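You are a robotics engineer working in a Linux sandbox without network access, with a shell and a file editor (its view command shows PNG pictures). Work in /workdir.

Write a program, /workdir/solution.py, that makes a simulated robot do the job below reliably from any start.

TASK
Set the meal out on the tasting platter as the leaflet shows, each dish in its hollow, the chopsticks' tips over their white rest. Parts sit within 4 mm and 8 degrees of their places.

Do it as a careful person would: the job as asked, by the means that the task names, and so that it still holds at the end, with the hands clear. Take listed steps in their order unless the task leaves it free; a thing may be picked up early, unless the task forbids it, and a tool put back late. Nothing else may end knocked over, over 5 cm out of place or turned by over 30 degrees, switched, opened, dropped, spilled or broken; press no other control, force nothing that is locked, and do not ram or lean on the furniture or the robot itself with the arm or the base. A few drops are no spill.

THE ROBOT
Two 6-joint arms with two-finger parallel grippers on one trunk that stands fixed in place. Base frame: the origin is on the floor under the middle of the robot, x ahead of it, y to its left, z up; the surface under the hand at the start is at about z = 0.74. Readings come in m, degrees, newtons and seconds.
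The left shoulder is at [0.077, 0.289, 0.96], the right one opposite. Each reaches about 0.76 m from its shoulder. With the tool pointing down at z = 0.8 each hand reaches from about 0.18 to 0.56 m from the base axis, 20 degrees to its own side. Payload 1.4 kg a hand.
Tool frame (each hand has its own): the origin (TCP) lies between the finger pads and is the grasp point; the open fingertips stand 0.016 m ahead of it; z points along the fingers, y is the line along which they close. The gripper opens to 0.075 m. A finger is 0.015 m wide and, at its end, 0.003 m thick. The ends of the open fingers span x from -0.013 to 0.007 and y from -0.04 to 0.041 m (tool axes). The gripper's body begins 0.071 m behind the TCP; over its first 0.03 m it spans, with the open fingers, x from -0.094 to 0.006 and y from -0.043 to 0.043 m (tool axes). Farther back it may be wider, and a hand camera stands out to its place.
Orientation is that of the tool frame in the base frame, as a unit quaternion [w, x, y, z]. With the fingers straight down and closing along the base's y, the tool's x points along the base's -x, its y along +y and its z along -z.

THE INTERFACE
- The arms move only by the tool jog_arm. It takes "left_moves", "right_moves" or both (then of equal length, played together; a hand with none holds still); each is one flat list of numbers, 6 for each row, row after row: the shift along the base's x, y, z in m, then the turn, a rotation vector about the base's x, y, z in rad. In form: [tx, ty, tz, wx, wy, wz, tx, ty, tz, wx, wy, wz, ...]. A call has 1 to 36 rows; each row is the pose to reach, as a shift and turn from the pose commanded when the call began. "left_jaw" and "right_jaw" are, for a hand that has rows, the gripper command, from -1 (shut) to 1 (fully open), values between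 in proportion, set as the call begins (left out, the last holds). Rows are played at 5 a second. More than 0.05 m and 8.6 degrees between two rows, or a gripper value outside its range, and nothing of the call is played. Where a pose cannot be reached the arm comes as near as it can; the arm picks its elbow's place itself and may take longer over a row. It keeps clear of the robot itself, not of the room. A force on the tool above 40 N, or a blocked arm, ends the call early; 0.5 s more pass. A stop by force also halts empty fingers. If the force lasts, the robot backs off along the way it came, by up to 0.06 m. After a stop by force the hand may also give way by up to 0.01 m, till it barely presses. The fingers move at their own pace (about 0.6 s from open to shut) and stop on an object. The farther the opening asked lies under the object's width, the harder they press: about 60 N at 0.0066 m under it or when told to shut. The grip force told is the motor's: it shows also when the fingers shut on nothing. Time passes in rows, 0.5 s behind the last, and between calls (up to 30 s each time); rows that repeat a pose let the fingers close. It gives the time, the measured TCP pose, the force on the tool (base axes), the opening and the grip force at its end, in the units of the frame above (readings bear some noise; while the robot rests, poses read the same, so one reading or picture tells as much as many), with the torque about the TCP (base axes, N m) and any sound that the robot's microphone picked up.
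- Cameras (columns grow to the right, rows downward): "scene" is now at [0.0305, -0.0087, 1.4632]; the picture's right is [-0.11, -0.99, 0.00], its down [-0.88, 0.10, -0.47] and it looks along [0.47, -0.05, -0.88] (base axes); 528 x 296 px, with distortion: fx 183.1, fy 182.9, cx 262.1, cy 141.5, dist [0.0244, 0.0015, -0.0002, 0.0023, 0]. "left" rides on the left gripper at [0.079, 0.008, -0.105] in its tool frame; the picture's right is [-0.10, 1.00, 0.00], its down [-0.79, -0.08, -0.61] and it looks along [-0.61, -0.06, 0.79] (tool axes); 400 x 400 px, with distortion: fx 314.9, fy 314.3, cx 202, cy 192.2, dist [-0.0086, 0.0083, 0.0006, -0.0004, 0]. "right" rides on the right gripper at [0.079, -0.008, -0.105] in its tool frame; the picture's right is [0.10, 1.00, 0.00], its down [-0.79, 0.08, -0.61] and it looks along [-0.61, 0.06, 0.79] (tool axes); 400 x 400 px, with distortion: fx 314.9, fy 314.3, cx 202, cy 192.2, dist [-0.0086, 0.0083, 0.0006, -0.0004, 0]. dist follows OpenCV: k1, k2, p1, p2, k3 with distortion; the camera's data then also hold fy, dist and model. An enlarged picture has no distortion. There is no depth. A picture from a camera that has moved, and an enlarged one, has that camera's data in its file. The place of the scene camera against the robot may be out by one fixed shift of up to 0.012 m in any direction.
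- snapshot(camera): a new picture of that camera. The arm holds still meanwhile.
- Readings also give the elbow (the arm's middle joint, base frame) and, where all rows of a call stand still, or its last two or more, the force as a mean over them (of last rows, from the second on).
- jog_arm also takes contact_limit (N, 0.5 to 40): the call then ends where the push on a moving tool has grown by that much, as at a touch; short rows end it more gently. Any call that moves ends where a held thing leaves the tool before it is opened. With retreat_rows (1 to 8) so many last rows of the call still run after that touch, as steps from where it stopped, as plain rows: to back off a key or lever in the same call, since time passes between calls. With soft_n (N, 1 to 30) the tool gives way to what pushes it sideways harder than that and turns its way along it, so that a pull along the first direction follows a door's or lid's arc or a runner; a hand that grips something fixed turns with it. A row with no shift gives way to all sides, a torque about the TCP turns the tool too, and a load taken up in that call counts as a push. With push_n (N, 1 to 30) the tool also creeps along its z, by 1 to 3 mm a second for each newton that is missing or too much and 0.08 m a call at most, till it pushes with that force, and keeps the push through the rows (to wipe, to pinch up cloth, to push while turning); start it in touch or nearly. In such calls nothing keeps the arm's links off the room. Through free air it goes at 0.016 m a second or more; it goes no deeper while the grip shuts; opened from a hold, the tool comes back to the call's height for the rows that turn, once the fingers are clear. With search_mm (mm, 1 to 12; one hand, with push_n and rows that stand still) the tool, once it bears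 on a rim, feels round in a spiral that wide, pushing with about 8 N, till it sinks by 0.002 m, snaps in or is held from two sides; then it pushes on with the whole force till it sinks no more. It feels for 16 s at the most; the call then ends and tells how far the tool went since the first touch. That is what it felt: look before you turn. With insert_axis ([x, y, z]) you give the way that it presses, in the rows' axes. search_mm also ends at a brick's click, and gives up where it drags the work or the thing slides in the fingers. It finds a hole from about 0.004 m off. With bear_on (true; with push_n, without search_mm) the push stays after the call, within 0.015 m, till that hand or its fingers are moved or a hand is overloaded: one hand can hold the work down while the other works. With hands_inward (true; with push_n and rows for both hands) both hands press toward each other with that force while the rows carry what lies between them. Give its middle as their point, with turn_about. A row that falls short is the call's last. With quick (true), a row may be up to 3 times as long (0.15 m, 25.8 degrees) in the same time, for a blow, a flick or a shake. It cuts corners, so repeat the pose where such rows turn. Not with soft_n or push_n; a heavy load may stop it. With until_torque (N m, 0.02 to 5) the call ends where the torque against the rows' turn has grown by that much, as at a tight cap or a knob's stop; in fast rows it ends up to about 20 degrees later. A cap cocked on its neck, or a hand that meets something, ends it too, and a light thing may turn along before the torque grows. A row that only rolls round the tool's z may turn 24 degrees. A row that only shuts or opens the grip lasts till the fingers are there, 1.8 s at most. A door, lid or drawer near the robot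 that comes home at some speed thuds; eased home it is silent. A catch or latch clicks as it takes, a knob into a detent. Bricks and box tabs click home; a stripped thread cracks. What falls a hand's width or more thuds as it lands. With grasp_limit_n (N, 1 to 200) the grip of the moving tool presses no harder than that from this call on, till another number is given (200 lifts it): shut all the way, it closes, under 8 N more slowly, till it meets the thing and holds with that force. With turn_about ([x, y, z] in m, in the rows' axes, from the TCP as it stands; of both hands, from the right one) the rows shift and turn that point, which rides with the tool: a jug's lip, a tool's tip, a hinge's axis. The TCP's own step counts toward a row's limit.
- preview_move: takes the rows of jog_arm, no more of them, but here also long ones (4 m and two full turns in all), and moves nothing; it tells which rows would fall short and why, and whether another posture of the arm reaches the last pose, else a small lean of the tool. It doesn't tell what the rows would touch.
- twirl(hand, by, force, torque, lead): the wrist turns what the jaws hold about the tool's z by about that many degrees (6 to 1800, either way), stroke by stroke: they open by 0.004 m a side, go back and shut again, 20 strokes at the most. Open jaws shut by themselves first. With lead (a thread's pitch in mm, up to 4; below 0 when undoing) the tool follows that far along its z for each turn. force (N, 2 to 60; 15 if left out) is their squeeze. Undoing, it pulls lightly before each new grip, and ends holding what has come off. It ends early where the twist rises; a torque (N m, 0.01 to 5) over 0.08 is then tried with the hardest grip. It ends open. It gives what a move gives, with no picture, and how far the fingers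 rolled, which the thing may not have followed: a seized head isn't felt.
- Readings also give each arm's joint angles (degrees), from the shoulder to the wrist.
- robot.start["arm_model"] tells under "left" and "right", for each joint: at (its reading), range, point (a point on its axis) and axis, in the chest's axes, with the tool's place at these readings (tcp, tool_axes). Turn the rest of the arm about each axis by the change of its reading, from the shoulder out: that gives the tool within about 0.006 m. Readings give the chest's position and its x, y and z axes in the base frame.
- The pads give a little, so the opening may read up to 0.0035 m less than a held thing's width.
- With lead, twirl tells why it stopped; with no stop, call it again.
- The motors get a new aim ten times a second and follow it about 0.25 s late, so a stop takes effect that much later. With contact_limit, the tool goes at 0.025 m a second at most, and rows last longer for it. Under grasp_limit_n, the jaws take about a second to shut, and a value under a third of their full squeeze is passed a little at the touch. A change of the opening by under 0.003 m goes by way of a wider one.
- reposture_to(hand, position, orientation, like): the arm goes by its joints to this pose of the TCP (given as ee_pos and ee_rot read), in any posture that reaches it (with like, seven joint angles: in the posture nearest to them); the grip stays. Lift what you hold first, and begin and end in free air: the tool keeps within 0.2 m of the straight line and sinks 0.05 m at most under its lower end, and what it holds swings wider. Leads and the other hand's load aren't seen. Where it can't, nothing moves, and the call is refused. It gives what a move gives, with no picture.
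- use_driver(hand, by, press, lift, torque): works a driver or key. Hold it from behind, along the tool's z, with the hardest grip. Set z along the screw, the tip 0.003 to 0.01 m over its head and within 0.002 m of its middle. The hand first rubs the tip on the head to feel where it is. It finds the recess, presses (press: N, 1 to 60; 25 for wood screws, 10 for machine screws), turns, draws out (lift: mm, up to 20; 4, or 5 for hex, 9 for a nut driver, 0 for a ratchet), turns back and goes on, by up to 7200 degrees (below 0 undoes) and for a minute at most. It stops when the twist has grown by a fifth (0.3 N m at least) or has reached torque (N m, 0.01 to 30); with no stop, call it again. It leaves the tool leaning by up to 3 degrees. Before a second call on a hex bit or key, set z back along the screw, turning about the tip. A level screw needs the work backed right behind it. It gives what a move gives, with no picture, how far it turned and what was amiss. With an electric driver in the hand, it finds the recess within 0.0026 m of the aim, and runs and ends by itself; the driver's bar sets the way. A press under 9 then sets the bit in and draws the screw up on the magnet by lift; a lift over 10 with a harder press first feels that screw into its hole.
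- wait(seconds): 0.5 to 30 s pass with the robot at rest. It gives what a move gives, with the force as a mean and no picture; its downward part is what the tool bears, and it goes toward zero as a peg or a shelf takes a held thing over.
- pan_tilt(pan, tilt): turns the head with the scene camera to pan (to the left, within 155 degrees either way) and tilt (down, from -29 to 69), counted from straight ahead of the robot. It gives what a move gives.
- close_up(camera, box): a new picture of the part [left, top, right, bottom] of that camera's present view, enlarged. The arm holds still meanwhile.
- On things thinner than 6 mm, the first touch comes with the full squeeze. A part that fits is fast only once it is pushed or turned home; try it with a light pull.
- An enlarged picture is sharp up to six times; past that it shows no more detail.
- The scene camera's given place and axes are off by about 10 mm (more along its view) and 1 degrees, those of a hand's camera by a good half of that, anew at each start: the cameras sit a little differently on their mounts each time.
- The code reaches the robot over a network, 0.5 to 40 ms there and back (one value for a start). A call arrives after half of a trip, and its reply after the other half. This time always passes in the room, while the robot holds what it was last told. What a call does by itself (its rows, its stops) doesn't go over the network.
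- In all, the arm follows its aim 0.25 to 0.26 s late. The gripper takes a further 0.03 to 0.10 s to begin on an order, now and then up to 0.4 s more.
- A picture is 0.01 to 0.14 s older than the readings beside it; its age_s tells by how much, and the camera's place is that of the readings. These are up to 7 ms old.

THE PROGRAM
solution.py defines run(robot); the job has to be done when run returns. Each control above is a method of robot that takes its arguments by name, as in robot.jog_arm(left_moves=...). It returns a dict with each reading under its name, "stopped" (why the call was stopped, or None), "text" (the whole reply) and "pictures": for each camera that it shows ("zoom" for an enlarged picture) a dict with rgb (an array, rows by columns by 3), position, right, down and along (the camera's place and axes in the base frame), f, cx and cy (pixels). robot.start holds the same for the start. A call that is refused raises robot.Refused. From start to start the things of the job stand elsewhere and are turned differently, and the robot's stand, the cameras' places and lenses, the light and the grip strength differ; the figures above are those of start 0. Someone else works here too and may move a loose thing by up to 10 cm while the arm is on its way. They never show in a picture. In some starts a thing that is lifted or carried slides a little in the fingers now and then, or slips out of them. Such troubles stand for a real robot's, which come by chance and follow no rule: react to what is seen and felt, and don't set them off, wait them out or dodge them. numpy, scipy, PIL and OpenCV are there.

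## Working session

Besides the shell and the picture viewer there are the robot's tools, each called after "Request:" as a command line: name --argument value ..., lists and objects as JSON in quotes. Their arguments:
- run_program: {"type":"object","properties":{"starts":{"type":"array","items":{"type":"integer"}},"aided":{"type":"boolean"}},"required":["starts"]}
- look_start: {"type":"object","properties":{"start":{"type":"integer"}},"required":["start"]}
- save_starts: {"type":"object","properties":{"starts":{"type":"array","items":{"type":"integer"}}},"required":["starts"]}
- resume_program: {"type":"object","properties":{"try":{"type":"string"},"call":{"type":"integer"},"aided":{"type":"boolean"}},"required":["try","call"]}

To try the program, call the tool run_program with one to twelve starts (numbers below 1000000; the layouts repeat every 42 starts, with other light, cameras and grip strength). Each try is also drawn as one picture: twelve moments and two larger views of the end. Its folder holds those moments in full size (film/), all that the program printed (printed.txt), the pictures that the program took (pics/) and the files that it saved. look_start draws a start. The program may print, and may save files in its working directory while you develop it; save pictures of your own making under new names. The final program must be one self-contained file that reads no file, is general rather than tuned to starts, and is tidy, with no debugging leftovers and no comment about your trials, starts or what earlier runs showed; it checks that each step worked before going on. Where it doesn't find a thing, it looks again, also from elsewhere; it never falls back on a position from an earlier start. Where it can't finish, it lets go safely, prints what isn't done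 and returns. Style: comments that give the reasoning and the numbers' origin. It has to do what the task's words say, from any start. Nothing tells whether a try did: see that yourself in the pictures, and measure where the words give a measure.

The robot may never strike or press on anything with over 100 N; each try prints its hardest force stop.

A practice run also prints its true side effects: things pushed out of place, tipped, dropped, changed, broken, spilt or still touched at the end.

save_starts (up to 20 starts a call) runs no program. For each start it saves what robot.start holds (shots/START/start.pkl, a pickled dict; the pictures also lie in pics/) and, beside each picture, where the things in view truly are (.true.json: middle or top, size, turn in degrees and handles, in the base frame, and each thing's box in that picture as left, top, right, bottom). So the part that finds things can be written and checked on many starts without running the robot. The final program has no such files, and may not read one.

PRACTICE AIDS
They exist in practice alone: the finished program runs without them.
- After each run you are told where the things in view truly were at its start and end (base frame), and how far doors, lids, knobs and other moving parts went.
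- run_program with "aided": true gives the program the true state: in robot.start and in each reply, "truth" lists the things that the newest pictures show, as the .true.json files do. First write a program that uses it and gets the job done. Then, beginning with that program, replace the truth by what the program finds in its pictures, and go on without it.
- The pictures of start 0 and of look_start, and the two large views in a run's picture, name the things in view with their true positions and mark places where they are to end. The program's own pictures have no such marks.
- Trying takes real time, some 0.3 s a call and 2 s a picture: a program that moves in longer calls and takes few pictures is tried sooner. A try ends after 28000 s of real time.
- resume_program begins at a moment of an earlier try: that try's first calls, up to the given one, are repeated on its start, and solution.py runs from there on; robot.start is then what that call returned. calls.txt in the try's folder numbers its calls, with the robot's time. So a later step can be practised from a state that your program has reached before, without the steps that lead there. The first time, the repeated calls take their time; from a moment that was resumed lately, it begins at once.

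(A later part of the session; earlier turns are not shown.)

```bash
cd /workdir; cat src/50_arm* src/60_eyes* src/30_platter*
```

```text
# ---------------------------------------------------------------- moving an arm

FULL_OPENING = 0.075
FINGERTIP = 0.016                         # ahead of the TCP
# A finger in slices from its tip back: z, its x from and to, and its thickness (from the hand
# camera's pictures).
FINGER = np.array([(16, -6, 5.5, 2.5), (0, -21, 7, 5), (-12, -32, 7, 8), (-52, -64, 8, 25), (-70, -76, 8, 25)]) * MM


def finger_slices(sign, opening, slices):
    return np.array([(x, sign * (opening / 2 + y), z) for z, x0, x1, thick in slices
                     for x in (x0, x1) for y in (0, thick)])


class Arm:
    # Friction holds a joint until the command leads it by this much (from the readings' lag).
    BAND = np.array([0.26, 0.83, 0.5, 0.36, 0.3, 0.33]) * DEG
    PLAY_WIDTH = np.array([0.2, 0.1, 0.1, 0.1, 0.12, 0.1]) * DEG

    def __init__(self, robot, side, calibration):
        self.robot, self.side, self.cal = robot, side, calibration
        self.read(robot.start)
        self.aim = forward(side, self.q)  # the pose last commanded, from which rows count
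        self.band = self.BAND.copy()
        self.droop = np.zeros(6)          # the lead at the middle of the band
        self.calibrated = False
        self.slack = np.zeros(6)          # where each joint is within its play, -1 to 1

    def read(self, reply):
        w, x, y, z = reply[self.side + "_ee_rot"]
        pose = shift(*reply[self.side + "_ee_pos"])
        pose[:3, :3] = Rotation.from_quat([x, y, z, w]).as_matrix()
        self.q = inverse(self.side, pose)
        self.opening = reply[self.side + "_opening"]
        self.reply = reply

    @property
    def pose(self):
        return self.cal.tool(self.side, self.q, self.slack)

    def play(self, aims, **options):
        """Send these rows. If the arm fell short of the last aim, the aim is first led back."""
        gap = untwist(inv(self.aim) @ aims[0])
        n = int(max(np.linalg.norm(gap[:3]) / 0.045, np.linalg.norm(gap[3:]) / (8 * DEG))) + 1
        aims = np.concatenate([self.aim @ twist(np.outer(np.arange(n) / n, gap)), aims])[1:]
        stopped = None
        for part in np.array_split(aims, int(np.ceil(len(aims) / 36))):
            stopped = stopped or self.send(part, **options)
        return stopped

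    def send(self, aims, **options):
        rows = np.c_[aims[:, :3, 3] - self.aim[:3, 3],
                     Rotation.from_matrix(aims[:, :3, :3] @ self.aim[:3, :3].T).as_rotvec()]
        try:
            reply = self.robot.jog_arm(**{self.side + "_moves": rows.ravel().tolist()}, **options)
        except self.robot.Refused as refusal:
            raise Trouble(f"a move was refused: {refusal}")
        self.read(reply)
        self.aim = forward(self.side, self.q) if reply["stopped"] else aims[-1]
        return reply["stopped"]

    def follow(self, path, learn=True, **options):
        """Play a path of joint angles, one a row. Each joint is led by its friction band, so that
        all start together and end on the path; a joint with next to no way to go is left alone."""
        trail = np.array([self.q, *path])
        steps = np.diff(trail, axis=0)
        busy = np.ptp(trail, axis=0) > 0.1 * DEG
        heading, headings = np.sign(steps.sum(0)) * busy, []
        for step in steps:
            heading = np.where(busy & (np.abs(step) > 0.02 * DEG), np.sign(step), heading)
            headings.append(heading)
        aims = forward(self.side, path + self.droop + self.band * headings)
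        stopped = self.play(np.concatenate([aims, aims[-1:]]), **options)
        miss = path[-1] - self.q
        for step in steps:
            self.slack = np.clip(self.slack + (step - miss / len(steps)) / self.PLAY_WIDTH, -1, 1)
        self.cal.moved(self.side, np.linalg.norm(self.q - trail[0]))
        if stopped:
            raise Trouble(f"the {self.side} arm was stopped: {stopped}")
        if learn and np.abs(miss).max() < 2 * DEG:
            miss = np.clip(miss, -0.6 * DEG, 0.6 * DEG) * (np.abs(steps[-4:].sum(0)) > 0.3 * DEG)
            self.droop += 0.35 * miss
            self.band += 0.06 * miss * heading

    def run(self, way, speed, **options):
        """Go along a finely spaced way of joint angles at up to speed (m/s), easing in and out."""
        poses = forward(self.side, way)
        steps = untwist(inv(poses[:-1]) @ poses[1:])
        # In rows: five a second, and turns of at most 6 degrees, which leaves room for the lead.
        length = np.maximum(np.linalg.norm(steps[:, :3], axis=1) * 5 / speed,
                            np.linalg.norm(steps[:, 3:], axis=1) / min(6 * DEG, 40 * DEG * speed))
        length = np.r_[0, np.cumsum(length + 1e-9)]
        n = int(np.ceil(length[-1])) + (2 if length[-1] > 1.5 else 0)
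        pace = np.minimum(np.minimum(np.arange(1, n + 1), np.arange(n, 0, -1)), 2.5)
        marks = np.cumsum(pace) / pace.sum() * length[-1]
        self.follow(np.stack([np.interp(marks, length, joint) for joint in way.T], 1), **options)

    def joints(self, poses):
        return np.clip(self.cal.joints(self.side, poses, self.slack), JOINT_LOW - DEG, JOINT_HIGH + DEG)

    def trace(self, poses, speed, **options):
        """Take the tool through these true poses, of which the first is the present one."""
        way = self.joints(poses)
        slack = np.clip(self.slack + (way[-1] - way[-4]) * 3 / self.PLAY_WIDTH, -1, 1)
        play = self.cal.part((self.side, "play")) * (slack - self.slack)
        s = np.linspace(0, 1, len(way))[:, None]
        self.run(way + (1 - s) * (self.q - way[0]) + s * play, speed, **options)

    def line(self, pose, speed=0.08, **options):
        start, s = self.pose, np.linspace(0, 1, 20)[:, None]
        self.trace(start @ twist(s * untwist(inv(start) @ pose)), speed, **options)

    def miss(self, pose):
        return self.pose[:3, 3] - pose[:3, 3]

    def swing(self, pose, speed=0.18, inward=0.0):
        self.trace(arc(self.side, self.pose, pose, inward), speed)

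    def jaw(self, opening, rows=4, **options):
        """Work the fingers. The joints are eased to the middle of their bands, so none slips."""
        command = float(np.clip(2 * opening / FULL_OPENING - 1, -1, 1))
        aim = forward(self.side, self.q + self.droop)
        self.play(np.tile(aim, (rows, 1, 1)), **{self.side + "_jaw": command}, **options)

    def fingers(self):
        """The hand as its own camera sees it, as convex bodies in the tool frame."""
        bodies = [finger_slices(sign, self.opening, part) for sign in (-1, 1) for part in (FINGER[:3], FINGER[2:])]
        return bodies + [box_corners(0.05, 0.07, -0.075, -0.061) - (0.042, 0, 0)]


# ---------------------------------------------------------------- looking

HEAD_PAN, HEAD_TILT = 0.0, 55.0           # the whole table is in view
# The point of a fingertip that is outermost in the hand camera's picture, from the inner face.
TIP_APEX = np.array([5.4, 1.6, 16.0]) * MM
CELL = 4 * MM
PLAN = np.stack(np.broadcast_arrays(np.arange(0.16, 0.92, CELL)[:, None], np.arange(-0.72, 0.76, CELL), TABLE), -1)


def match(plan, yaws, template, reach):
    """For each yaw and each cell of a plan, how well a template, a function of x and y, fits there."""
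    n = int(reach / CELL)
    cells = np.stack(np.meshgrid(*[np.arange(-n, n + 1) * CELL] * 2, indexing="ij"), -1)
    kernels = [np.float32(template(*np.moveaxis(cells @ T[:2, :2], -1, 0))) for T in turn("z", yaws)]
    return np.array([cv2.filter2D(np.float32(plan), -1, kernel / kernel[kernel > 0].sum(), borderType=cv2.BORDER_CONSTANT)
                     for kernel in kernels])


def best_match(plan, yaws, template, reach=0.25):
    matches = match(plan, yaws, template, reach)
    k, i, j = np.unravel_index(matches.argmax(), matches.shape)
    return upright(*PLAN[i, j], yaws[k])


def patch(half_x, half_y=None, band=0.02, against=1.0):
    """The template of a rectangle or a disc that has none of its colour in a band round it."""
    def template(x, y):
        outside = np.maximum(np.abs(x) - half_x, np.abs(y) - half_y) if half_y else np.hypot(x, y) - half_x
        inside = np.clip(0.5 - outside / CELL, 0, 1)
        return inside - against * (outside > CELL) * (outside < CELL + band)
    return template


def covers(pose, halves, points):
    """Whether a rectangle at this pose lies under or over these points."""
    return (np.abs((points[..., :2] - pose[:2, 3]) @ turn("z", yaw_of(pose))[:2, :2]) < halves).all(-1)


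class Eyes:
    """Takes pictures, gives them their true poses, and feeds the calibration."""

    def __init__(self, robot, calibration, arms):
        self.robot, self.cal, self.arms = robot, calibration, arms
        self.gains = {name: np.ones(3) for name in ("scene", *SIDE)}
        self.head = None                  # the scene camera's pose and lens as they are read

    def camera(self, name, x=None):
        if name == "scene":
            return self.head.pose @ twist(self.cal.part("scene", x))
        arm = self.arms[name]
        return self.cal.tool(name, arm.q, arm.slack, x) @ self.cal.mount(name, x)

    def aim_head(self):
        self.robot.pan_tilt(pan=HEAD_PAN, tilt=HEAD_TILT)
        data = self.robot.snapshot(camera="scene")["pictures"]["scene"]
        pose = shift(*data["position"])
        pose[:3, :3] = Rotation.from_matrix(np.c_[data["right"], data["down"], data["along"]]).as_matrix()
        self.head = Picture(data, pose, np.ones(3))
        spots = np.array([(x, y, TABLE) for x in np.arange(0.3, 0.75, 0.02) for y in np.arange(-0.5, 0.5, 0.02)])
        self.white_balance("scene", self.head, spots, np.ones(3))

    def white_balance(self, name, picture, spots, colour):
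        """Most of these spots have that colour."""
        pixels = picture.project(spots)
        pixels = pixels[picture.inside(pixels)]
        pixels = pixels[sample(picture.hidden, pixels[None], cv2.INTER_NEAREST)[0] == 0]
        seen = sample(picture.raw, pixels[None])[0]
        gains = colour / np.median(seen / (seen.mean(1, keepdims=True) + 1), 0)
        self.gains[name] = gains / gains.mean()
        picture.balance(self.gains[name])

    def balance_on_wood(self, picture):
        spots = np.array([(x, y, PLATTER_TOP) for x in np.arange(-0.15, 0.16, 0.01) for y in np.arange(-0.1, 0.11, 0.01)])
        self.white_balance(picture.name, picture, apply(self.cal.platter(), spots), WOOD)

    def take(self, name, box=None):
        if box is None:
            data = self.robot.snapshot(camera=name)["pictures"][name]
        else:
            data = self.robot.close_up(camera=name, box=[int(v) for v in box])["pictures"]["zoom"]
        picture = Picture(data, self.camera(name), self.gains[name])
        picture.name = name
        if name != "scene":
            for body in self.arms[name].fingers():
                picture.hide(apply(self.arms[name].pose, body))
        return picture

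    def zoom(self, points):
        """A close-up from the scene camera that holds all these points."""
        self.head.pose, read = self.camera("scene"), self.head.pose
        pixels = self.head.project(points)
        self.head.pose = read
        low, high = np.floor(pixels.min(0)), np.ceil(pixels.max(0))
        return self.take("scene", [*np.clip(low, 0, self.head.size - 12), *np.clip(high, 12, self.head.size)])

    def panorama(self):
        """The whole table, sharper than one picture shows it: six close-ups pieced together, each
        brought to the overview's exposure."""
        overview, focal = self.take("scene"), 620.0
        corners = apply(inv(overview.pose), np.array([(x, y, TABLE) for x in (0.16, 0.95) for y in (-0.72, 0.72)]))
        corners = focal * corners[:, :2] / corners[:, 2:]
        low, high = corners.min(0), corners.max(0)
        rays = np.stack(np.broadcast_arrays(*np.meshgrid(*map(np.arange, low, high)), focal), -1) / focal
        points = apply(overview.pose, rays)
        coarse = sample(overview.raw, overview.project(points))
        rgb = coarse.copy()
        for xs in ((0.42, 0.8), (0.17, 0.47)):
            for ys in ((0.62, 0.1), (-0.1, -0.66), (0.27, -0.27)):
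                part = self.zoom(np.array([(x, y, z) for x in xs for y in ys for z in (TABLE, TABLE + 0.04)]))
                pixels = part.project(points)
                inside = part.inside(pixels, 2)
                fine = sample(part.raw, pixels)[inside]
                rgb[inside] = fine * np.median(coarse[inside] / (fine + 1))
        picture = Picture({"rgb": rgb, "f": focal, "cx": -low[0], "cy": -low[1]}, overview.pose, self.gains["scene"])
        picture.name = "scene"
        return picture

    def fit_platter(self, picture, things=(), hunt=False):
        """Fit the platter where the things (their corners) don't hide it, and learn from that."""
        def seen(x):
            return inv(self.camera(picture.name, x)) @ self.cal.platter(x)
        pose, hidden = picture.pose @ seen(self.cal.x), picture.hidden.copy()
        for corners in (apply(pose, WOODEN_REST), *things):
            picture.hide(corners)
        doubt, starts = self.cal.doubt(seen), [pose]
        if hunt:
            rough = Fit(PLATTER_OUTLINE, [picture], pose, doubt, reaches=(40, 20, 10, 5))
            starts += [search(PLATTER, picture, pose, doubt), rough.pose,
                       search(PLATTER, picture, rough.pose, 4 * rough.covariance)]
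        fit = max((Fit(PLATTER, [picture], pose, doubt, start=start) for start in starts), key=lambda f: f.share)
        fit.good = (fit.hits[fit.kind == Platter.HOLLOW].sum() >= 12 and fit.share > 0.6
                    or fit.hits.sum() >= (100 if hunt else 25) and fit.share > 0.75)
        if fit.good:
            self.cal.learn_pose(seen, inv(picture.pose) @ fit.pose, fit.covariance)
        picture.pose, picture.hidden = self.camera(picture.name), hidden
        return fit

    def platter_close_up(self, pose):
        return self.zoom(apply(pose, box_corners(0.21, 0.15, 0, PLATTER_TOP + 0.02)))

    def find_platter(self):
        """The largest patch of wood in the overview; its hollows tell which way round it lies."""
        overview = self.take("scene")
        warmth = sample(overview.colour, overview.project(PLAN + (0, 0, PLATTER_TOP)))[..., 1]
        pose = best_match(np.clip((warmth - 0.06) / 0.12, 0, 1), np.arange(-180, 0, 3) * DEG, patch(*PLATTER_HALF))
        picture = self.platter_close_up(pose)
        doubt = spread(15 * MM, 15 * MM, 15 * MM, 1.5 * DEG, 1.5 * DEG, 3 * DEG)
        pose = Fit(PLATTER_OUTLINE, [picture], pose, doubt, reaches=(25, 15, 8, 4)).pose
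        fit = max((Fit(PLATTER, [picture], way, doubt) for way in (pose, pose @ turn("z", np.pi))),
                  key=lambda f: f.share)
        self.cal.put_platter(fit.pose, 0.03)
        return picture

    def fit_fingertips(self, picture):
        """Seen against the platter, the two black fingertips fix the camera's place on the hand."""
        side = picture.name
        tips = np.array([TIP_APEX * (1, sign, 1) + (0, sign * self.arms[side].opening / 2, 0) for sign in (-1, 1)])

        def rays(x):
            d = apply(inv(self.cal.mount(side, x)), tips)
            return (d[..., :2] / d[..., 2:]).reshape(*d.shape[:-2], 4)

        red = cv2.GaussianBlur(picture.raw[..., 0], (0, 0), 0.6)
        found = []
        for u, v in np.round(rays(self.cal.x).reshape(2, 2) * picture.focal + picture.centre).astype(int):
            left, top = max(u - 50, 0), max(v - 50, 0)
            patch = red[top:v + 70, left:u + 50]
            dark = patch < np.percentile(patch, (5, 65)) @ (0.62, 0.38)
            # The opening rubs out the hollows' dark lines; the tip's last pixels are grown back.
            core = cv2.morphologyEx(np.uint8(dark), cv2.MORPH_OPEN, cv2.getStructuringElement(cv2.MORPH_ELLIPSE, (5, 5)))
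            _, labels, stats, _ = cv2.connectedComponentsWithStats(core)
            if len(stats) < 2:
                return False
            finger = cv2.dilate(np.uint8(labels == 1 + stats[1:, cv2.CC_STAT_AREA].argmax()), np.ones((3, 3)))
            rows, columns = np.nonzero(finger & dark)
            end = rows <= rows.min() + 2
            if rows.min() == 0 or np.ptp(columns[end]) > 9 or np.ptp(columns[rows <= rows.min() + 10]) > 22:
                return False
            found.append((left + columns[end].mean(), top + rows.min() - 0.8))
        found = ((np.array(found) - picture.centre) / picture.focal).ravel()
        return self.cal.learn_values(rays, found, 0.7 / picture.focal[0])
# ---------------------------------------------------------------- the platter
# Its frame lies on the table under its middle, x to the right and y to the back as the leaflet's
# view from above has it. The measures were taken from close-ups.

PLATTER_HALF = np.array([0.1843, 0.1245])
PLATTER_TOP, HOLLOW_FLOOR = 0.022, 0.019
BACK_ROW, SUSHI_ROW, REST_ROW = 0.066, -0.0217, -0.0855
SUSHI_X = (np.arange(6) - 2.5) * 0.0538
# Hollows: middle, then the radius or the half sides.
HOLLOWS = {"lasagne": (-0.1244, BACK_ROW, 0.029, 0.029), "pot": (-0.0477, BACK_ROW, 0.0222),
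           "roll": (0.0361, BACK_ROW, 0.0455, 0.0207), "cookie": (0.1327, BACK_ROW, 0.030),
           "rest": (-0.0398, REST_ROW, 0.0089, 0.0267),
           **{f"sushi{i}": (x, SUSHI_ROW, 0.0202) for i, x in enumerate(SUSHI_X)}}
WOODEN_REST_X, WOODEN_REST_TOP = 0.070, 0.041
WOOD = np.array([1.28, 1.04, 0.68])       # its colour where the table is plain grey: warmth 0.19


def box_corners(half_x, half_y, low, high):
    return np.array([(x, y, z) for x in (-half_x, half_x) for y in (-half_y, half_y) for z in (low, high)])


def ring(n):
    a = np.arange(n) * 2 * np.pi / n
    return np.c_[np.cos(a), np.sin(a), np.zeros(n)]


def contour(halves, spacing):
    """Points round a circle (one measure) or a rectangle (two), with their outward normals."""
    if len(halves) == 1:
        normals = ring(int(2 * np.pi * halves[0] / spacing))
        return halves[0] * normals, normals
    points, normals = [], []
    for axis in (0, 1):
        n = max(int(2 * halves[1 - axis] / spacing), 3)
        run = np.outer(np.linspace(-1, 1, n) * (halves[1 - axis] - 2 * MM), np.eye(3)[1 - axis])
        for normal in (np.eye(3)[axis], -np.eye(3)[axis]):
            points.append(run + halves[axis] * normal)
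            normals.append(np.tile(normal, (n, 1)))
    return np.concatenate(points), np.concatenate(normals)


class Platter:
    """Its outline, where wood ends, and the dark line round each hollow."""

    OUTLINE, HOLLOW = 0, 1

    def __init__(self, hollows):
        parts = [contour(PLATTER_HALF, 6 * MM)] + [contour(h[2:], 4 * MM) for h in hollows]
        middles = [(0, 0, 0)] + [(*h[:2], 0) for h in hollows]
        self.points = np.concatenate([p + middle for (p, _), middle in zip(parts, middles)])
        self.normals = np.concatenate([n for _, n in parts])
        self.kind = (np.arange(len(self.points)) >= len(parts[0][0])).astype(int)

    def edges(self, eye):
        # Where the eye sees a wall, the line is at the wall's foot; else it is at the rim.
        toward = ((eye - self.points) * self.normals).sum(1) > 0
        hollow = self.kind == self.HOLLOW
        points = self.points + self.normals * (0.3 * MM * (hollow & toward))[:, None]
        points[:, 2] = np.where(toward == hollow, PLATTER_TOP - 0.5 * MM, np.where(hollow, HOLLOW_FLOOR + 0.5 * MM, 1.5 * MM))
        return points, np.cross([0, 0, 1], self.normals), self.normals, self.kind

    def score(self, profiles, kind):
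        light, warmth = profiles[..., 0], profiles[..., 1]
        wood_within, wood_beyond = beside(warmth, -5) > 0.11, beside(warmth, 5) > 0.11
        valley = (beside(light, -3) + beside(light, 3) - 2 * beside(light, 0)) / 0.03
        ending = -rise(profiles, 1) / 0.04
        return wood_within * np.where(kind[:, None] == self.HOLLOW, valley * wood_beyond, ending)


PLATTER, PLATTER_OUTLINE = Platter(HOLLOWS.values()), Platter([])
WOODEN_REST = box_corners(0.008, 0.026, PLATTER_TOP, WOODEN_REST_TOP) + (WOODEN_REST_X, REST_ROW, 0)
```

```bash
cd /workdir; cat x3.py xrec.py sc.py show.sh ed.py build.py; cat src/20_picture*
```

```text
NAMES={'nori':SUSHI['nori'],'cucumber':SUSHI['cucumber'],'sesame':SUSHI['sesame'],'lasagne':LASAGNE,'peanut':POT,'mint':ROLL,'small':COOKIE,'red':STICK}
def kind_of(t): return REST if t['name']=='chopstick rest' else NAMES.get(t['name'].split()[0]) if 'tray' not in t['name'] else None
LOG=open('log.txt','w'); DATA=[]; G={}
def fm(x): return '['+' '.join('%.1f'%v for v in x)+']' if isinstance(x,np.ndarray) else '%.2f'%x if isinstance(x,float) else x
_print=print
def note(*a): _print(len(G['r'].log),*map(fm,a),file=LOG,flush=True)
def print(*a):
    note('!!',*a)
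    if 'Looking' not in a[0]: _print(*a)
def truth(n=1): return list({(t['name'],tuple(t['centre'])):t for c in G['r'].log[-n:] for t in c[2].get('truth',[])}.values())
def keep(tag,pic,thing=None,arm=None,guess=None,tr=None,**k):
    j=G['j']; data=dict(rgb=np.uint8(np.clip(np.round(pic.raw),0,255)),f=pic.focal[0],fy=pic.focal[1],cx=pic.centre[0],cy=pic.centre[1],dist=pic.distortion)
    DATA.append(dict(tag=tag,call=len(G['r'].log),data=data,pose=pic.pose,name=pic.name,gains=j.eyes.gains[pic.name],kind=thing and thing.kind.name,guess=guess,tool=arm and arm.pose,opening=arm and arm.opening,truth=tr or truth(),platter=j.cal.platter(),things=[(t.kind.name,t.pose) for t in j.world.things],**k))
def rel(p,T):
    """a true point, moved by the error of the platter's estimate"""
    pl=[t for t in T if t['name']=='tasting platter']
    if pl: G['pl']=np.array(pl[0]['centre'][:2])
    return p+np.r_[G['j'].cal.platter()[:2,3]-G['pl'],0] if 'pl' in G else p
def err(thing,T):
    c=[t for t in T if kind_of(t) is thing.kind]
    if not c: return np.zeros(0),0
    t=min(c,key=lambda t:np.linalg.norm(t['centre']-thing.middle)); return (thing.middle-rel(np.array(t['centre']),T))*1e3,t['tilt']
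def wrapm(cls,name):
    def deco(f):
        old=getattr(cls,name); setattr(cls,name,lambda s,*a,**k:f(old,s,*a,**k))
    return deco
_ft=fit_thing
def fit_thing(*a): f=_ft(*a); G['fits'].append(f); return f
G['fits']=[]
@wrapm(Sight,'look')
def _(old,s,arm):
    G['pic']=p=old(s,arm); G['fits']=[]
    if p.astray: note('astray')
    return p
@wrapm(Sight,'read_table')
def _(old,s,pano,close):
    T=truth(8); old(s,pano,close); keep('pano',pano,tr=T); keep('close',close,tr=T); j=G['j']; out=[]
    for t in s.world.things:
        e,tilt=err(t,T)
        if np.linalg.norm(e)>(2.2 if s.on_platter(t.pose) else 7) or tilt>3 and t.kind is not STICK: out+=[t.kind.name[:6],e,tilt]
    if not s.world.complete(): out+=['MISSING']+[k.name for k in SEARCH_ORDER if s.world.missing(k)]
    if out and all(a.calibrated for a in j.arms.values()): note('survey',*out)
    if 'last' in G:
        part=G.pop('last'); goal=(j.cal.platter()@part.place@part.kind.middle)[:3]; c=[t for t in s.world.things if t.kind is part.kind]; tt=[t for t in T if kind_of(t) is part.kind]
        if c:
            t=min(c,key=lambda t:np.linalg.norm(t.middle-goal)); o=j.offset(t,part.place)
            if tt: x=min(tt,key=lambda x:np.linalg.norm(x['centre']-goal)); note('  =>','seen',(t.middle-goal)*1e3,'%.0fd'%(o[1]/DEG),'true',(rel(np.array(x['centre']),T)-goal)*1e3,'tilt',x['tilt'])
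            else: note('  =>','seen',(t.middle-goal)*1e3,'%.0fd'%(o[1]/DEG))
@wrapm(Sight,'look_round')
def _(old,s,arm):
    n=len(s.world.things); old(s,arm); keep('round',G['pic'],None,arm); note('round',*[x for t in s.world.things[n:] for x in (t.kind.name,err(t,truth())[0])])
@wrapm(Sight,'locate')
def _(old,s,thing,arm,sigma):
    g=thing.pose
    try: old(s,thing,arm,sigma)
    finally: keep('locate',G['pic'],thing,arm,g,sigma=sigma); note(' loc',G['fits'][-1].share,err(thing,truth())[0])
@wrapm(Sight,'in_hand')
def _(old,s,thing,arm,hold):
    h=old(s,thing,arm,hold); keep('held',G['pic'],thing,arm,arm.pose@inv(hold)); e,tilt=err(thing,truth())
    note(' held',*[f.share for f in G['fits']],'d',((inv(h)-inv(hold))@thing.kind.middle)[:3]*1e3,'e',e,tilt); return h
@wrapm(Planner,'choose')
def _(old,s,thing,goal):
    r=old(s,thing,goal); note('---',thing.kind.name,thing.pose[:2,3]*100,float(r[0]),r[1],'' if r[2] is None else 'tilt %.0f'%(180-tilt_of(thing.pose@r[2])/DEG)); return r
@wrapm(Job,'put')
def _(old,s,arm,thing,place):
    if not any(place is p for _,p in PLACES): note(' RELAY/BACK',(s.cal.platter()@place)[:3,3]*100)
    G['place']=place; old(s,arm,thing,place)
@wrapm(Job,'let_go')
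def _(old,s,arm,thing):
    note(' down',((arm.pose@inv(s.hold)-s.cal.platter()@G['place'])@thing.kind.middle)[:3]*1e3,'F',float(arm.reply[arm.side+'_force'][2]),'tilt %.0f'%(180-tilt_of(arm.pose)/DEG)); old(s,arm,thing)
@wrapm(Job,'move')
def _(old,s,thing,part):
    old(s,thing,part); G['last']=part
@wrapm(Job,'back_off')
def _(old,s,arm,thing,origin):
    note(' back_off open',float(arm.opening*1e3),arm.pose[:3,3]*100); old(s,arm,thing,origin)
def run(robot):
    import traceback
    G['r']=robot=Rec(robot); G['j']=job=Job(robot)
    try: job.run()
    except Exception: note(traceback.format_exc()); _print(traceback.format_exc()[-300:])
    finally:
        for i,c in enumerate(robot.log):
            for line in c[2]['text'].split('\n'):
                if any(w in line for w in('leant','stopped','sound','slid','heard')): _print('CALL',i+1,line[:160],file=LOG)
        LOG.flush(); pickle.dump(DATA,open('data.pkl','wb'))
import pickle
np.set_printoptions(precision=2,suppress=True,linewidth=200)
class Rec:
    """records every call"""
    def __init__(s,r): s.r=r; s.start=r.start; s.Refused=r.Refused; s.log=[]
    def __getattr__(s,n):
        def f(**k):
            o=getattr(s.r,n)(**k); s.log.append((n,k,o)); return o
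        return f
"""summary of aided runs: python3 sc.py 018"""
from lib import *
import re
def score(pl,things):
    """pl=(x,y,yaw); things=[(kind,x,y,z,yaw,tilt)]"""
    P=upright(pl[0],pl[1],TABLE,pl[2]*DEG); best=None
    for dy in np.arange(-.5,.51,.1):
        Q=P@turn('z',dy*DEG); out=[]
        for k,place in PLACES:
            g=(Q@place@k.middle)[:3]; c=[t for t in things if t[0] is k]
            if not c: out.append((k.name,99,0,0)); continue
            t=min(c,key=lambda t:np.linalg.norm(t[1:4]-g)); a=0 if k.round else abs(wrap(t[4]*DEG-yaw_of(Q),2*np.pi/len(k.turns)))/DEG
            out.append((k.name,np.linalg.norm(t[1:4]-g)*1e3,a,0 if k is STICK and t[5]>30 else t[5]))
        e=sum(min(o[1],4)**2 for o in out)
        if best is None or e<best[0]: best=e,out
    return best[1]
def brief(out):
    w=sorted(out,key=lambda o:-o[1]); ok=all(o[1]<=4 and o[2]<=8 and o[3]<=8 for o in out)
    return ('OK  ' if ok else 'FAIL')+' '+' '.join('%s %.1f'%(o[0][:5],o[1]) for o in w[:3])+' turn %.0f tilt %.0f'%(max(o[2] for o in out),max(o[3] for o in out))
if __name__=='__main__':
  for d in sorted(glob.glob(f'runs/{sys.argv[1]}*'),key=lambda d:int(d.split('start')[1])):
    L=open(d+'/log.txt').read(); D=pickle.load(open(d+'/data.pkl','rb')); T=[x for x in D if x['tag']=='pano'][-1]['truth']; s=''
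    if T:
        pl=[t for t in T if t['name']=='tasting platter'][0]
        s=brief(score((*pl['centre'][:2],pl['yaw']),[(kind_of(t),*t['centre'],t['yaw'],t['tilt']) for t in T if kind_of(t)]))
    print(d[5:],s,'| moves',L.count(' --- '),'relay',L.count('RELAY'),'round',L.count(' round'),'astray',L.count('astray'))
    for l in L.split('\n'):
        m=re.search(r'seen \[(.*?)\].*true \[(.*?)\] tilt (\d+)',l)
        if m:
            a,b=(np.array(x.split(),float) for x in m.groups()[:2])
            if np.linalg.norm(b)<15 and (np.linalg.norm(b)>2.8 or np.linalg.norm(a-b)>2.2 or int(m[3])>3): print('     ',name,l[:90])
        if ' --- ' in l: name=l.split()[2]
        if '!!' in l and 'set out' not in l or 'MISSING' in l or 'Traceback' in l or 'Error' in l or l.startswith('CALL'): print('     ',l[:130])
# usage: show.sh RUN [grep]   one line per move
for d in runs/$1*; do echo "== $d"; sed -E 's/^[0-9]+ (---|!!)/\n&/; s/^[0-9]+ +(loc|held|down|=>)/\1/; s/ sushi//g; s/\b0\././g' $d/log.txt | cut -c1-170 | tr '\n' '|' | sed 's/||/\n/g; s/  */ /g' | grep -E "${2:-.}"; done
def edit(path,*pairs):
    import glob
    path=glob.glob('/workdir/src/%s*'%path)[0] if path[:2].isdigit() else path
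    s=open(path).read()
    for old,new in pairs:
        if isinstance(old,tuple):
            i=s.index(old[0]); old=s[i:(s.index(old[1],i) if old[1] else len(s))]
        assert s.count(old)==1,(path,old,s.count(old))
        s=s.replace(old,new)
    open(path,'w').write(s)
import sys,glob
def core(upto='99'): return "".join(open(f).read() for f in sorted(glob.glob('/workdir/src/[0-9]*.py')) if f.split('/')[-1][:2]<=upto)
if __name__=="__main__":
    extra="".join(open(f).read() for f in sys.argv[2:])
    open('/workdir/solution.py','w').write((core(sys.argv[1])+extra).rstrip()+"\n")
# ---------------------------------------------------------------- pictures

class Picture:
    """A picture with the true pose of its camera (as far as known) and with its colour cast removed."""

    def __init__(self, data, pose, gains):
        self.pose = pose
        self.focal = np.array([data["f"], data.get("fy", data["f"])])
        self.centre = np.array([data["cx"], data["cy"]])
        self.distortion = np.array(data.get("dist", np.zeros(5)), float)
        self.raw = data["rgb"].astype(np.float32)
        self.size = np.array(self.raw.shape[1::-1])
        self.hidden = np.zeros(self.raw.shape[:2], np.uint8)
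        self.balance(gains)

    def balance(self, gains):
        """Channels: log brightness, warmth (red over blue) and greenness. The last two are the
        same in light and shade; the 20 added to the sum keeps them calm in the dark."""
        r, g, b = np.moveaxis(cv2.GaussianBlur(np.float32(self.raw * gains), (0, 0), 0.8), -1, 0)
        total = r + g + b + 20
        self.colour = np.dstack([np.log(total), (r - b) / total, (2 * g - r - b) / total])

    @property
    def eye(self):
        return self.pose[:3, 3]

    def depth(self, points):
        return (points - self.eye) @ self.pose[:3, 2]

    def project(self, points):
        d = (points - self.eye) @ self.pose[:3, :3]
        x, y = np.moveaxis(d[..., :2] / np.maximum(d[..., 2:], 0.005), -1, 0)
        k1, k2, p1, p2, k3 = self.distortion
        r = np.minimum(x * x + y * y, 3.0)
        radial = 1 + r * (k1 + r * (k2 + r * k3))
        bent = np.stack([x * radial + 2 * p1 * x * y + p2 * (r + 2 * x * x),
                         y * radial + p1 * (r + 2 * y * y) + 2 * p2 * x * y], -1)
        return bent * self.focal + self.centre

    def on_plane(self, pixels, z):
        """Where the rays through these pixels meet the level plane at height z."""
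        xy = ((np.asarray(pixels, float) - self.centre) / self.focal).reshape(-1, 1, 2)
        xy = cv2.undistortPoints(xy, np.eye(3), self.distortion)[:, 0]
        rays = np.c_[xy, np.ones(len(xy))] @ self.pose[:3, :3].T
        return self.eye + rays * ((z - self.eye[2]) / np.minimum(rays[:, 2:], -1e-3))

    def inside(self, pixels, border=0):
        return ((pixels >= border) & (pixels <= self.size - 1 - border)).all(-1)

    def outline(self, points):
        """Mask of the convex body with these corners."""
        mask = np.zeros_like(self.hidden)
        points = points[self.depth(points) > 0.01]
        if len(points) > 2:
            corners = np.clip(self.project(points), -4000, 4000)
            cv2.fillConvexPoly(mask, cv2.convexHull(np.round(corners).astype(np.int32)), 1)
        return mask

    def hide(self, points, border=3):
        """Mark what lies behind a convex body as not to be measured."""
        self.hidden |= cv2.dilate(self.outline(points), np.ones((2 * border + 1,) * 2, np.uint8))


def sample(image, pixels, mode=cv2.INTER_LINEAR):
    pixels = pixels.astype(np.float32)
    return cv2.remap(image, pixels[..., 0], pixels[..., 1], mode, borderMode=cv2.BORDER_REPLICATE)


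# ---------------------------------------------------------------- fitting a shape's edges
# A shape tells, for a given eye, points on its visible edges, each with the edge's direction, the
# way out of the shape and a kind. It also scores colour profiles that cross those edges.

STEP = 0.5                                # pixels between the samples of a profile
FLANK = 6                                 # samples that a score needs on each side


class Edges:
    """The edges of a shape at a pose as one picture shows them, and their scores across."""

    def __init__(self, shape, pose, picture, reach):
        self.picture = picture
        local, along, outward, kind = shape.edges(apply(inv(pose), picture.eye[None])[0])
        points = apply(pose, local)
        pixels = picture.project(points)
        keep = picture.inside(pixels, 3) & (picture.depth(points) > 0.03)
        keep[keep] = picture.hidden[tuple(np.round(pixels[keep, ::-1]).astype(int).T)] == 0
        self.local, self.pixels, self.kind = local[keep], pixels[keep], kind[keep]
        along = picture.project(apply(pose, self.local + MM * along[keep])) - self.pixels
        outward = picture.project(apply(pose, self.local + MM * outward[keep])) - self.pixels
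        normals = unit(along[:, ::-1] * [1, -1])
        self.normals = normals * np.where((normals * outward).sum(1) < 0, -1, 1)[:, None]
        n = int(np.ceil(reach / STEP))
        self.offsets = np.arange(-n, n + 1) * STEP
        self.scores = np.zeros((len(self.local), 2 * n + 1))
        if keep.any():
            across = np.arange(-n - FLANK, n + FLANK + 1) * STEP
            line = self.pixels[:, None] + self.normals[:, None] * across[:, None]
            # Averaging along the edge calms grain and speckles.
            aside = self.normals[:, None, ::-1] * [1, -1]
            profiles = np.mean([sample(picture.colour, line + k * aside) for k in (-1.2, 0, 1.2)], 0)
            blocked = (sample(picture.hidden, line, cv2.INTER_NEAREST) > 0) | ~picture.inside(line)
            self.scores = shape.score(profiles, self.kind) * ~blocked[:, FLANK:-FLANK]
        self.jacobian = np.stack(
            [((picture.project(apply(pose @ twist(1e-5 * e), self.local)) - self.pixels) * self.normals).sum(1)
             for e in np.eye(6)], 1) / 1e-5

    def peaks(self, expected, width):
        """For each point the offset of the best edge near the expected one, and its score."""
        near = np.exp(-0.5 * ((self.offsets - expected[:, None]) / width) ** 2)
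        s = self.scores
        is_peak = np.zeros(s.shape, bool)
        is_peak[:, 1:-1] = (s[:, 1:-1] >= s[:, :-2]) & (s[:, 1:-1] > s[:, 2:])
        rated = np.where(is_peak, np.sqrt(np.clip(s, 0, 9)) * near, 0)
        rows = np.arange(len(s))
        j = np.clip(rated.argmax(1), 1, s.shape[1] - 2)
        a, b, c = s[rows, j - 1], s[rows, j], s[rows, j + 1]
        fine = np.clip(0.5 * (a - c) / np.minimum(a - 2 * b + c, -1e-9), -0.5, 0.5)
        return self.offsets[j] + fine * STEP, np.where(is_peak[rows, j], b, 0)


def beside(profiles, k):
    """The profiles' values k samples outward of each place that is scored."""
    return profiles[:, FLANK + k:profiles.shape[1] - FLANK + k]


def rise(profiles, channel):
    """The step outward in warmth or greenness. Weighted by brightness, the step's blur is centred on
    the edge whatever the background is."""
    light = np.exp(profiles[..., 0])
    weighted = profiles[..., channel] * light
    return (beside(weighted, 2) - beside(weighted, -2)) / beside(light, -4)


class Fit:
    """A shape's pose from the pictures' edges and a prior. The covariances are those of a twist in
    the shape's own frame."""

    PIXEL_NOISE = 1.2                     # well over the scatter, since neighbours err together

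    def __init__(self, shape, pictures, pose, covariance, start=None, reaches=(6, 4, 3, 3)):
        prior, self.pose = np.linalg.inv(covariance), pose if start is None else start
        for reach in reaches:
            self.edges = [Edges(shape, self.pose, picture, reach) for picture in pictures]
            J = np.concatenate([e.jacobian for e in self.edges])
            drift = untwist(inv(pose) @ self.pose)
            step = np.zeros(6)
            for width in (reach, reach / 2, reach / 3):
                found, score = np.concatenate([e.peaks(e.jacobian @ step, width) for e in self.edges], 1)
                for _ in range(3):
                    miss = found - J @ step
                    weight = np.clip(score - 0.5, 0, 1) / (1 + (1.5 * miss / width) ** 2) ** 2
                    self.information = (J.T * weight) @ J / self.PIXEL_NOISE ** 2
                    pull = (J.T * weight) @ found / self.PIXEL_NOISE ** 2
                    step = np.linalg.solve(self.information + prior, pull - prior @ drift)
            self.pose = self.pose @ twist(step)
        self.covariance = np.linalg.inv(self.information + prior)
        self.kind = np.concatenate([e.kind for e in self.edges])
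        self.hits = (np.abs(found - J @ step) < 1.2) & (score > 1)
        self.share = self.hits.mean() if len(self.hits) else 0.0


def search(shape, picture, pose, covariance, tries=1500):
    """The pose within the prior's spread whose edges collect the highest score: random trial
    poses, drawn ever closer round the best ones while the scores are blurred less and less."""
    rng = np.random.default_rng(0)
    root = np.linalg.cholesky(covariance)
    edges = Edges(shape, pose, picture, 1)
    if len(edges.local) < 8:
        return pose
    sway = np.percentile(np.linalg.norm(edges.jacobian @ root, axis=1), 80)
    edges = Edges(shape, pose, picture, float(np.clip(3.5 * sway, 4, 60)))
    J, rows = edges.jacobian @ root, np.arange(len(edges.local))
    best, scale = np.zeros((1, 6)), 1.3
    while True:
        blur = max(0.2 * sway * scale, 1.0)
        evidence = cv2.dilate(np.float32(np.clip(edges.scores, 0, 2)), np.ones((1, 2 * int(blur) + 1)))
        evidence = cv2.GaussianBlur(evidence, (2 * int(3 * blur / STEP) + 1, 1), blur / STEP)
        trial = np.r_[best, best[rng.integers(len(best), size=tries)] + scale * rng.normal(size=(tries, 6))]
        columns = np.clip(np.round((trial @ J.T - edges.offsets[0]) / STEP), 0, evidence.shape[1] - 1)
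        merit = evidence[rows, columns.astype(int)].mean(1) - 0.006 * (trial ** 2).sum(1)
        best = trial[np.argsort(-merit)[:30]]
        if sway * scale < 1.5:
            return pose @ twist(root @ best[0])
        scale *= 0.5
```

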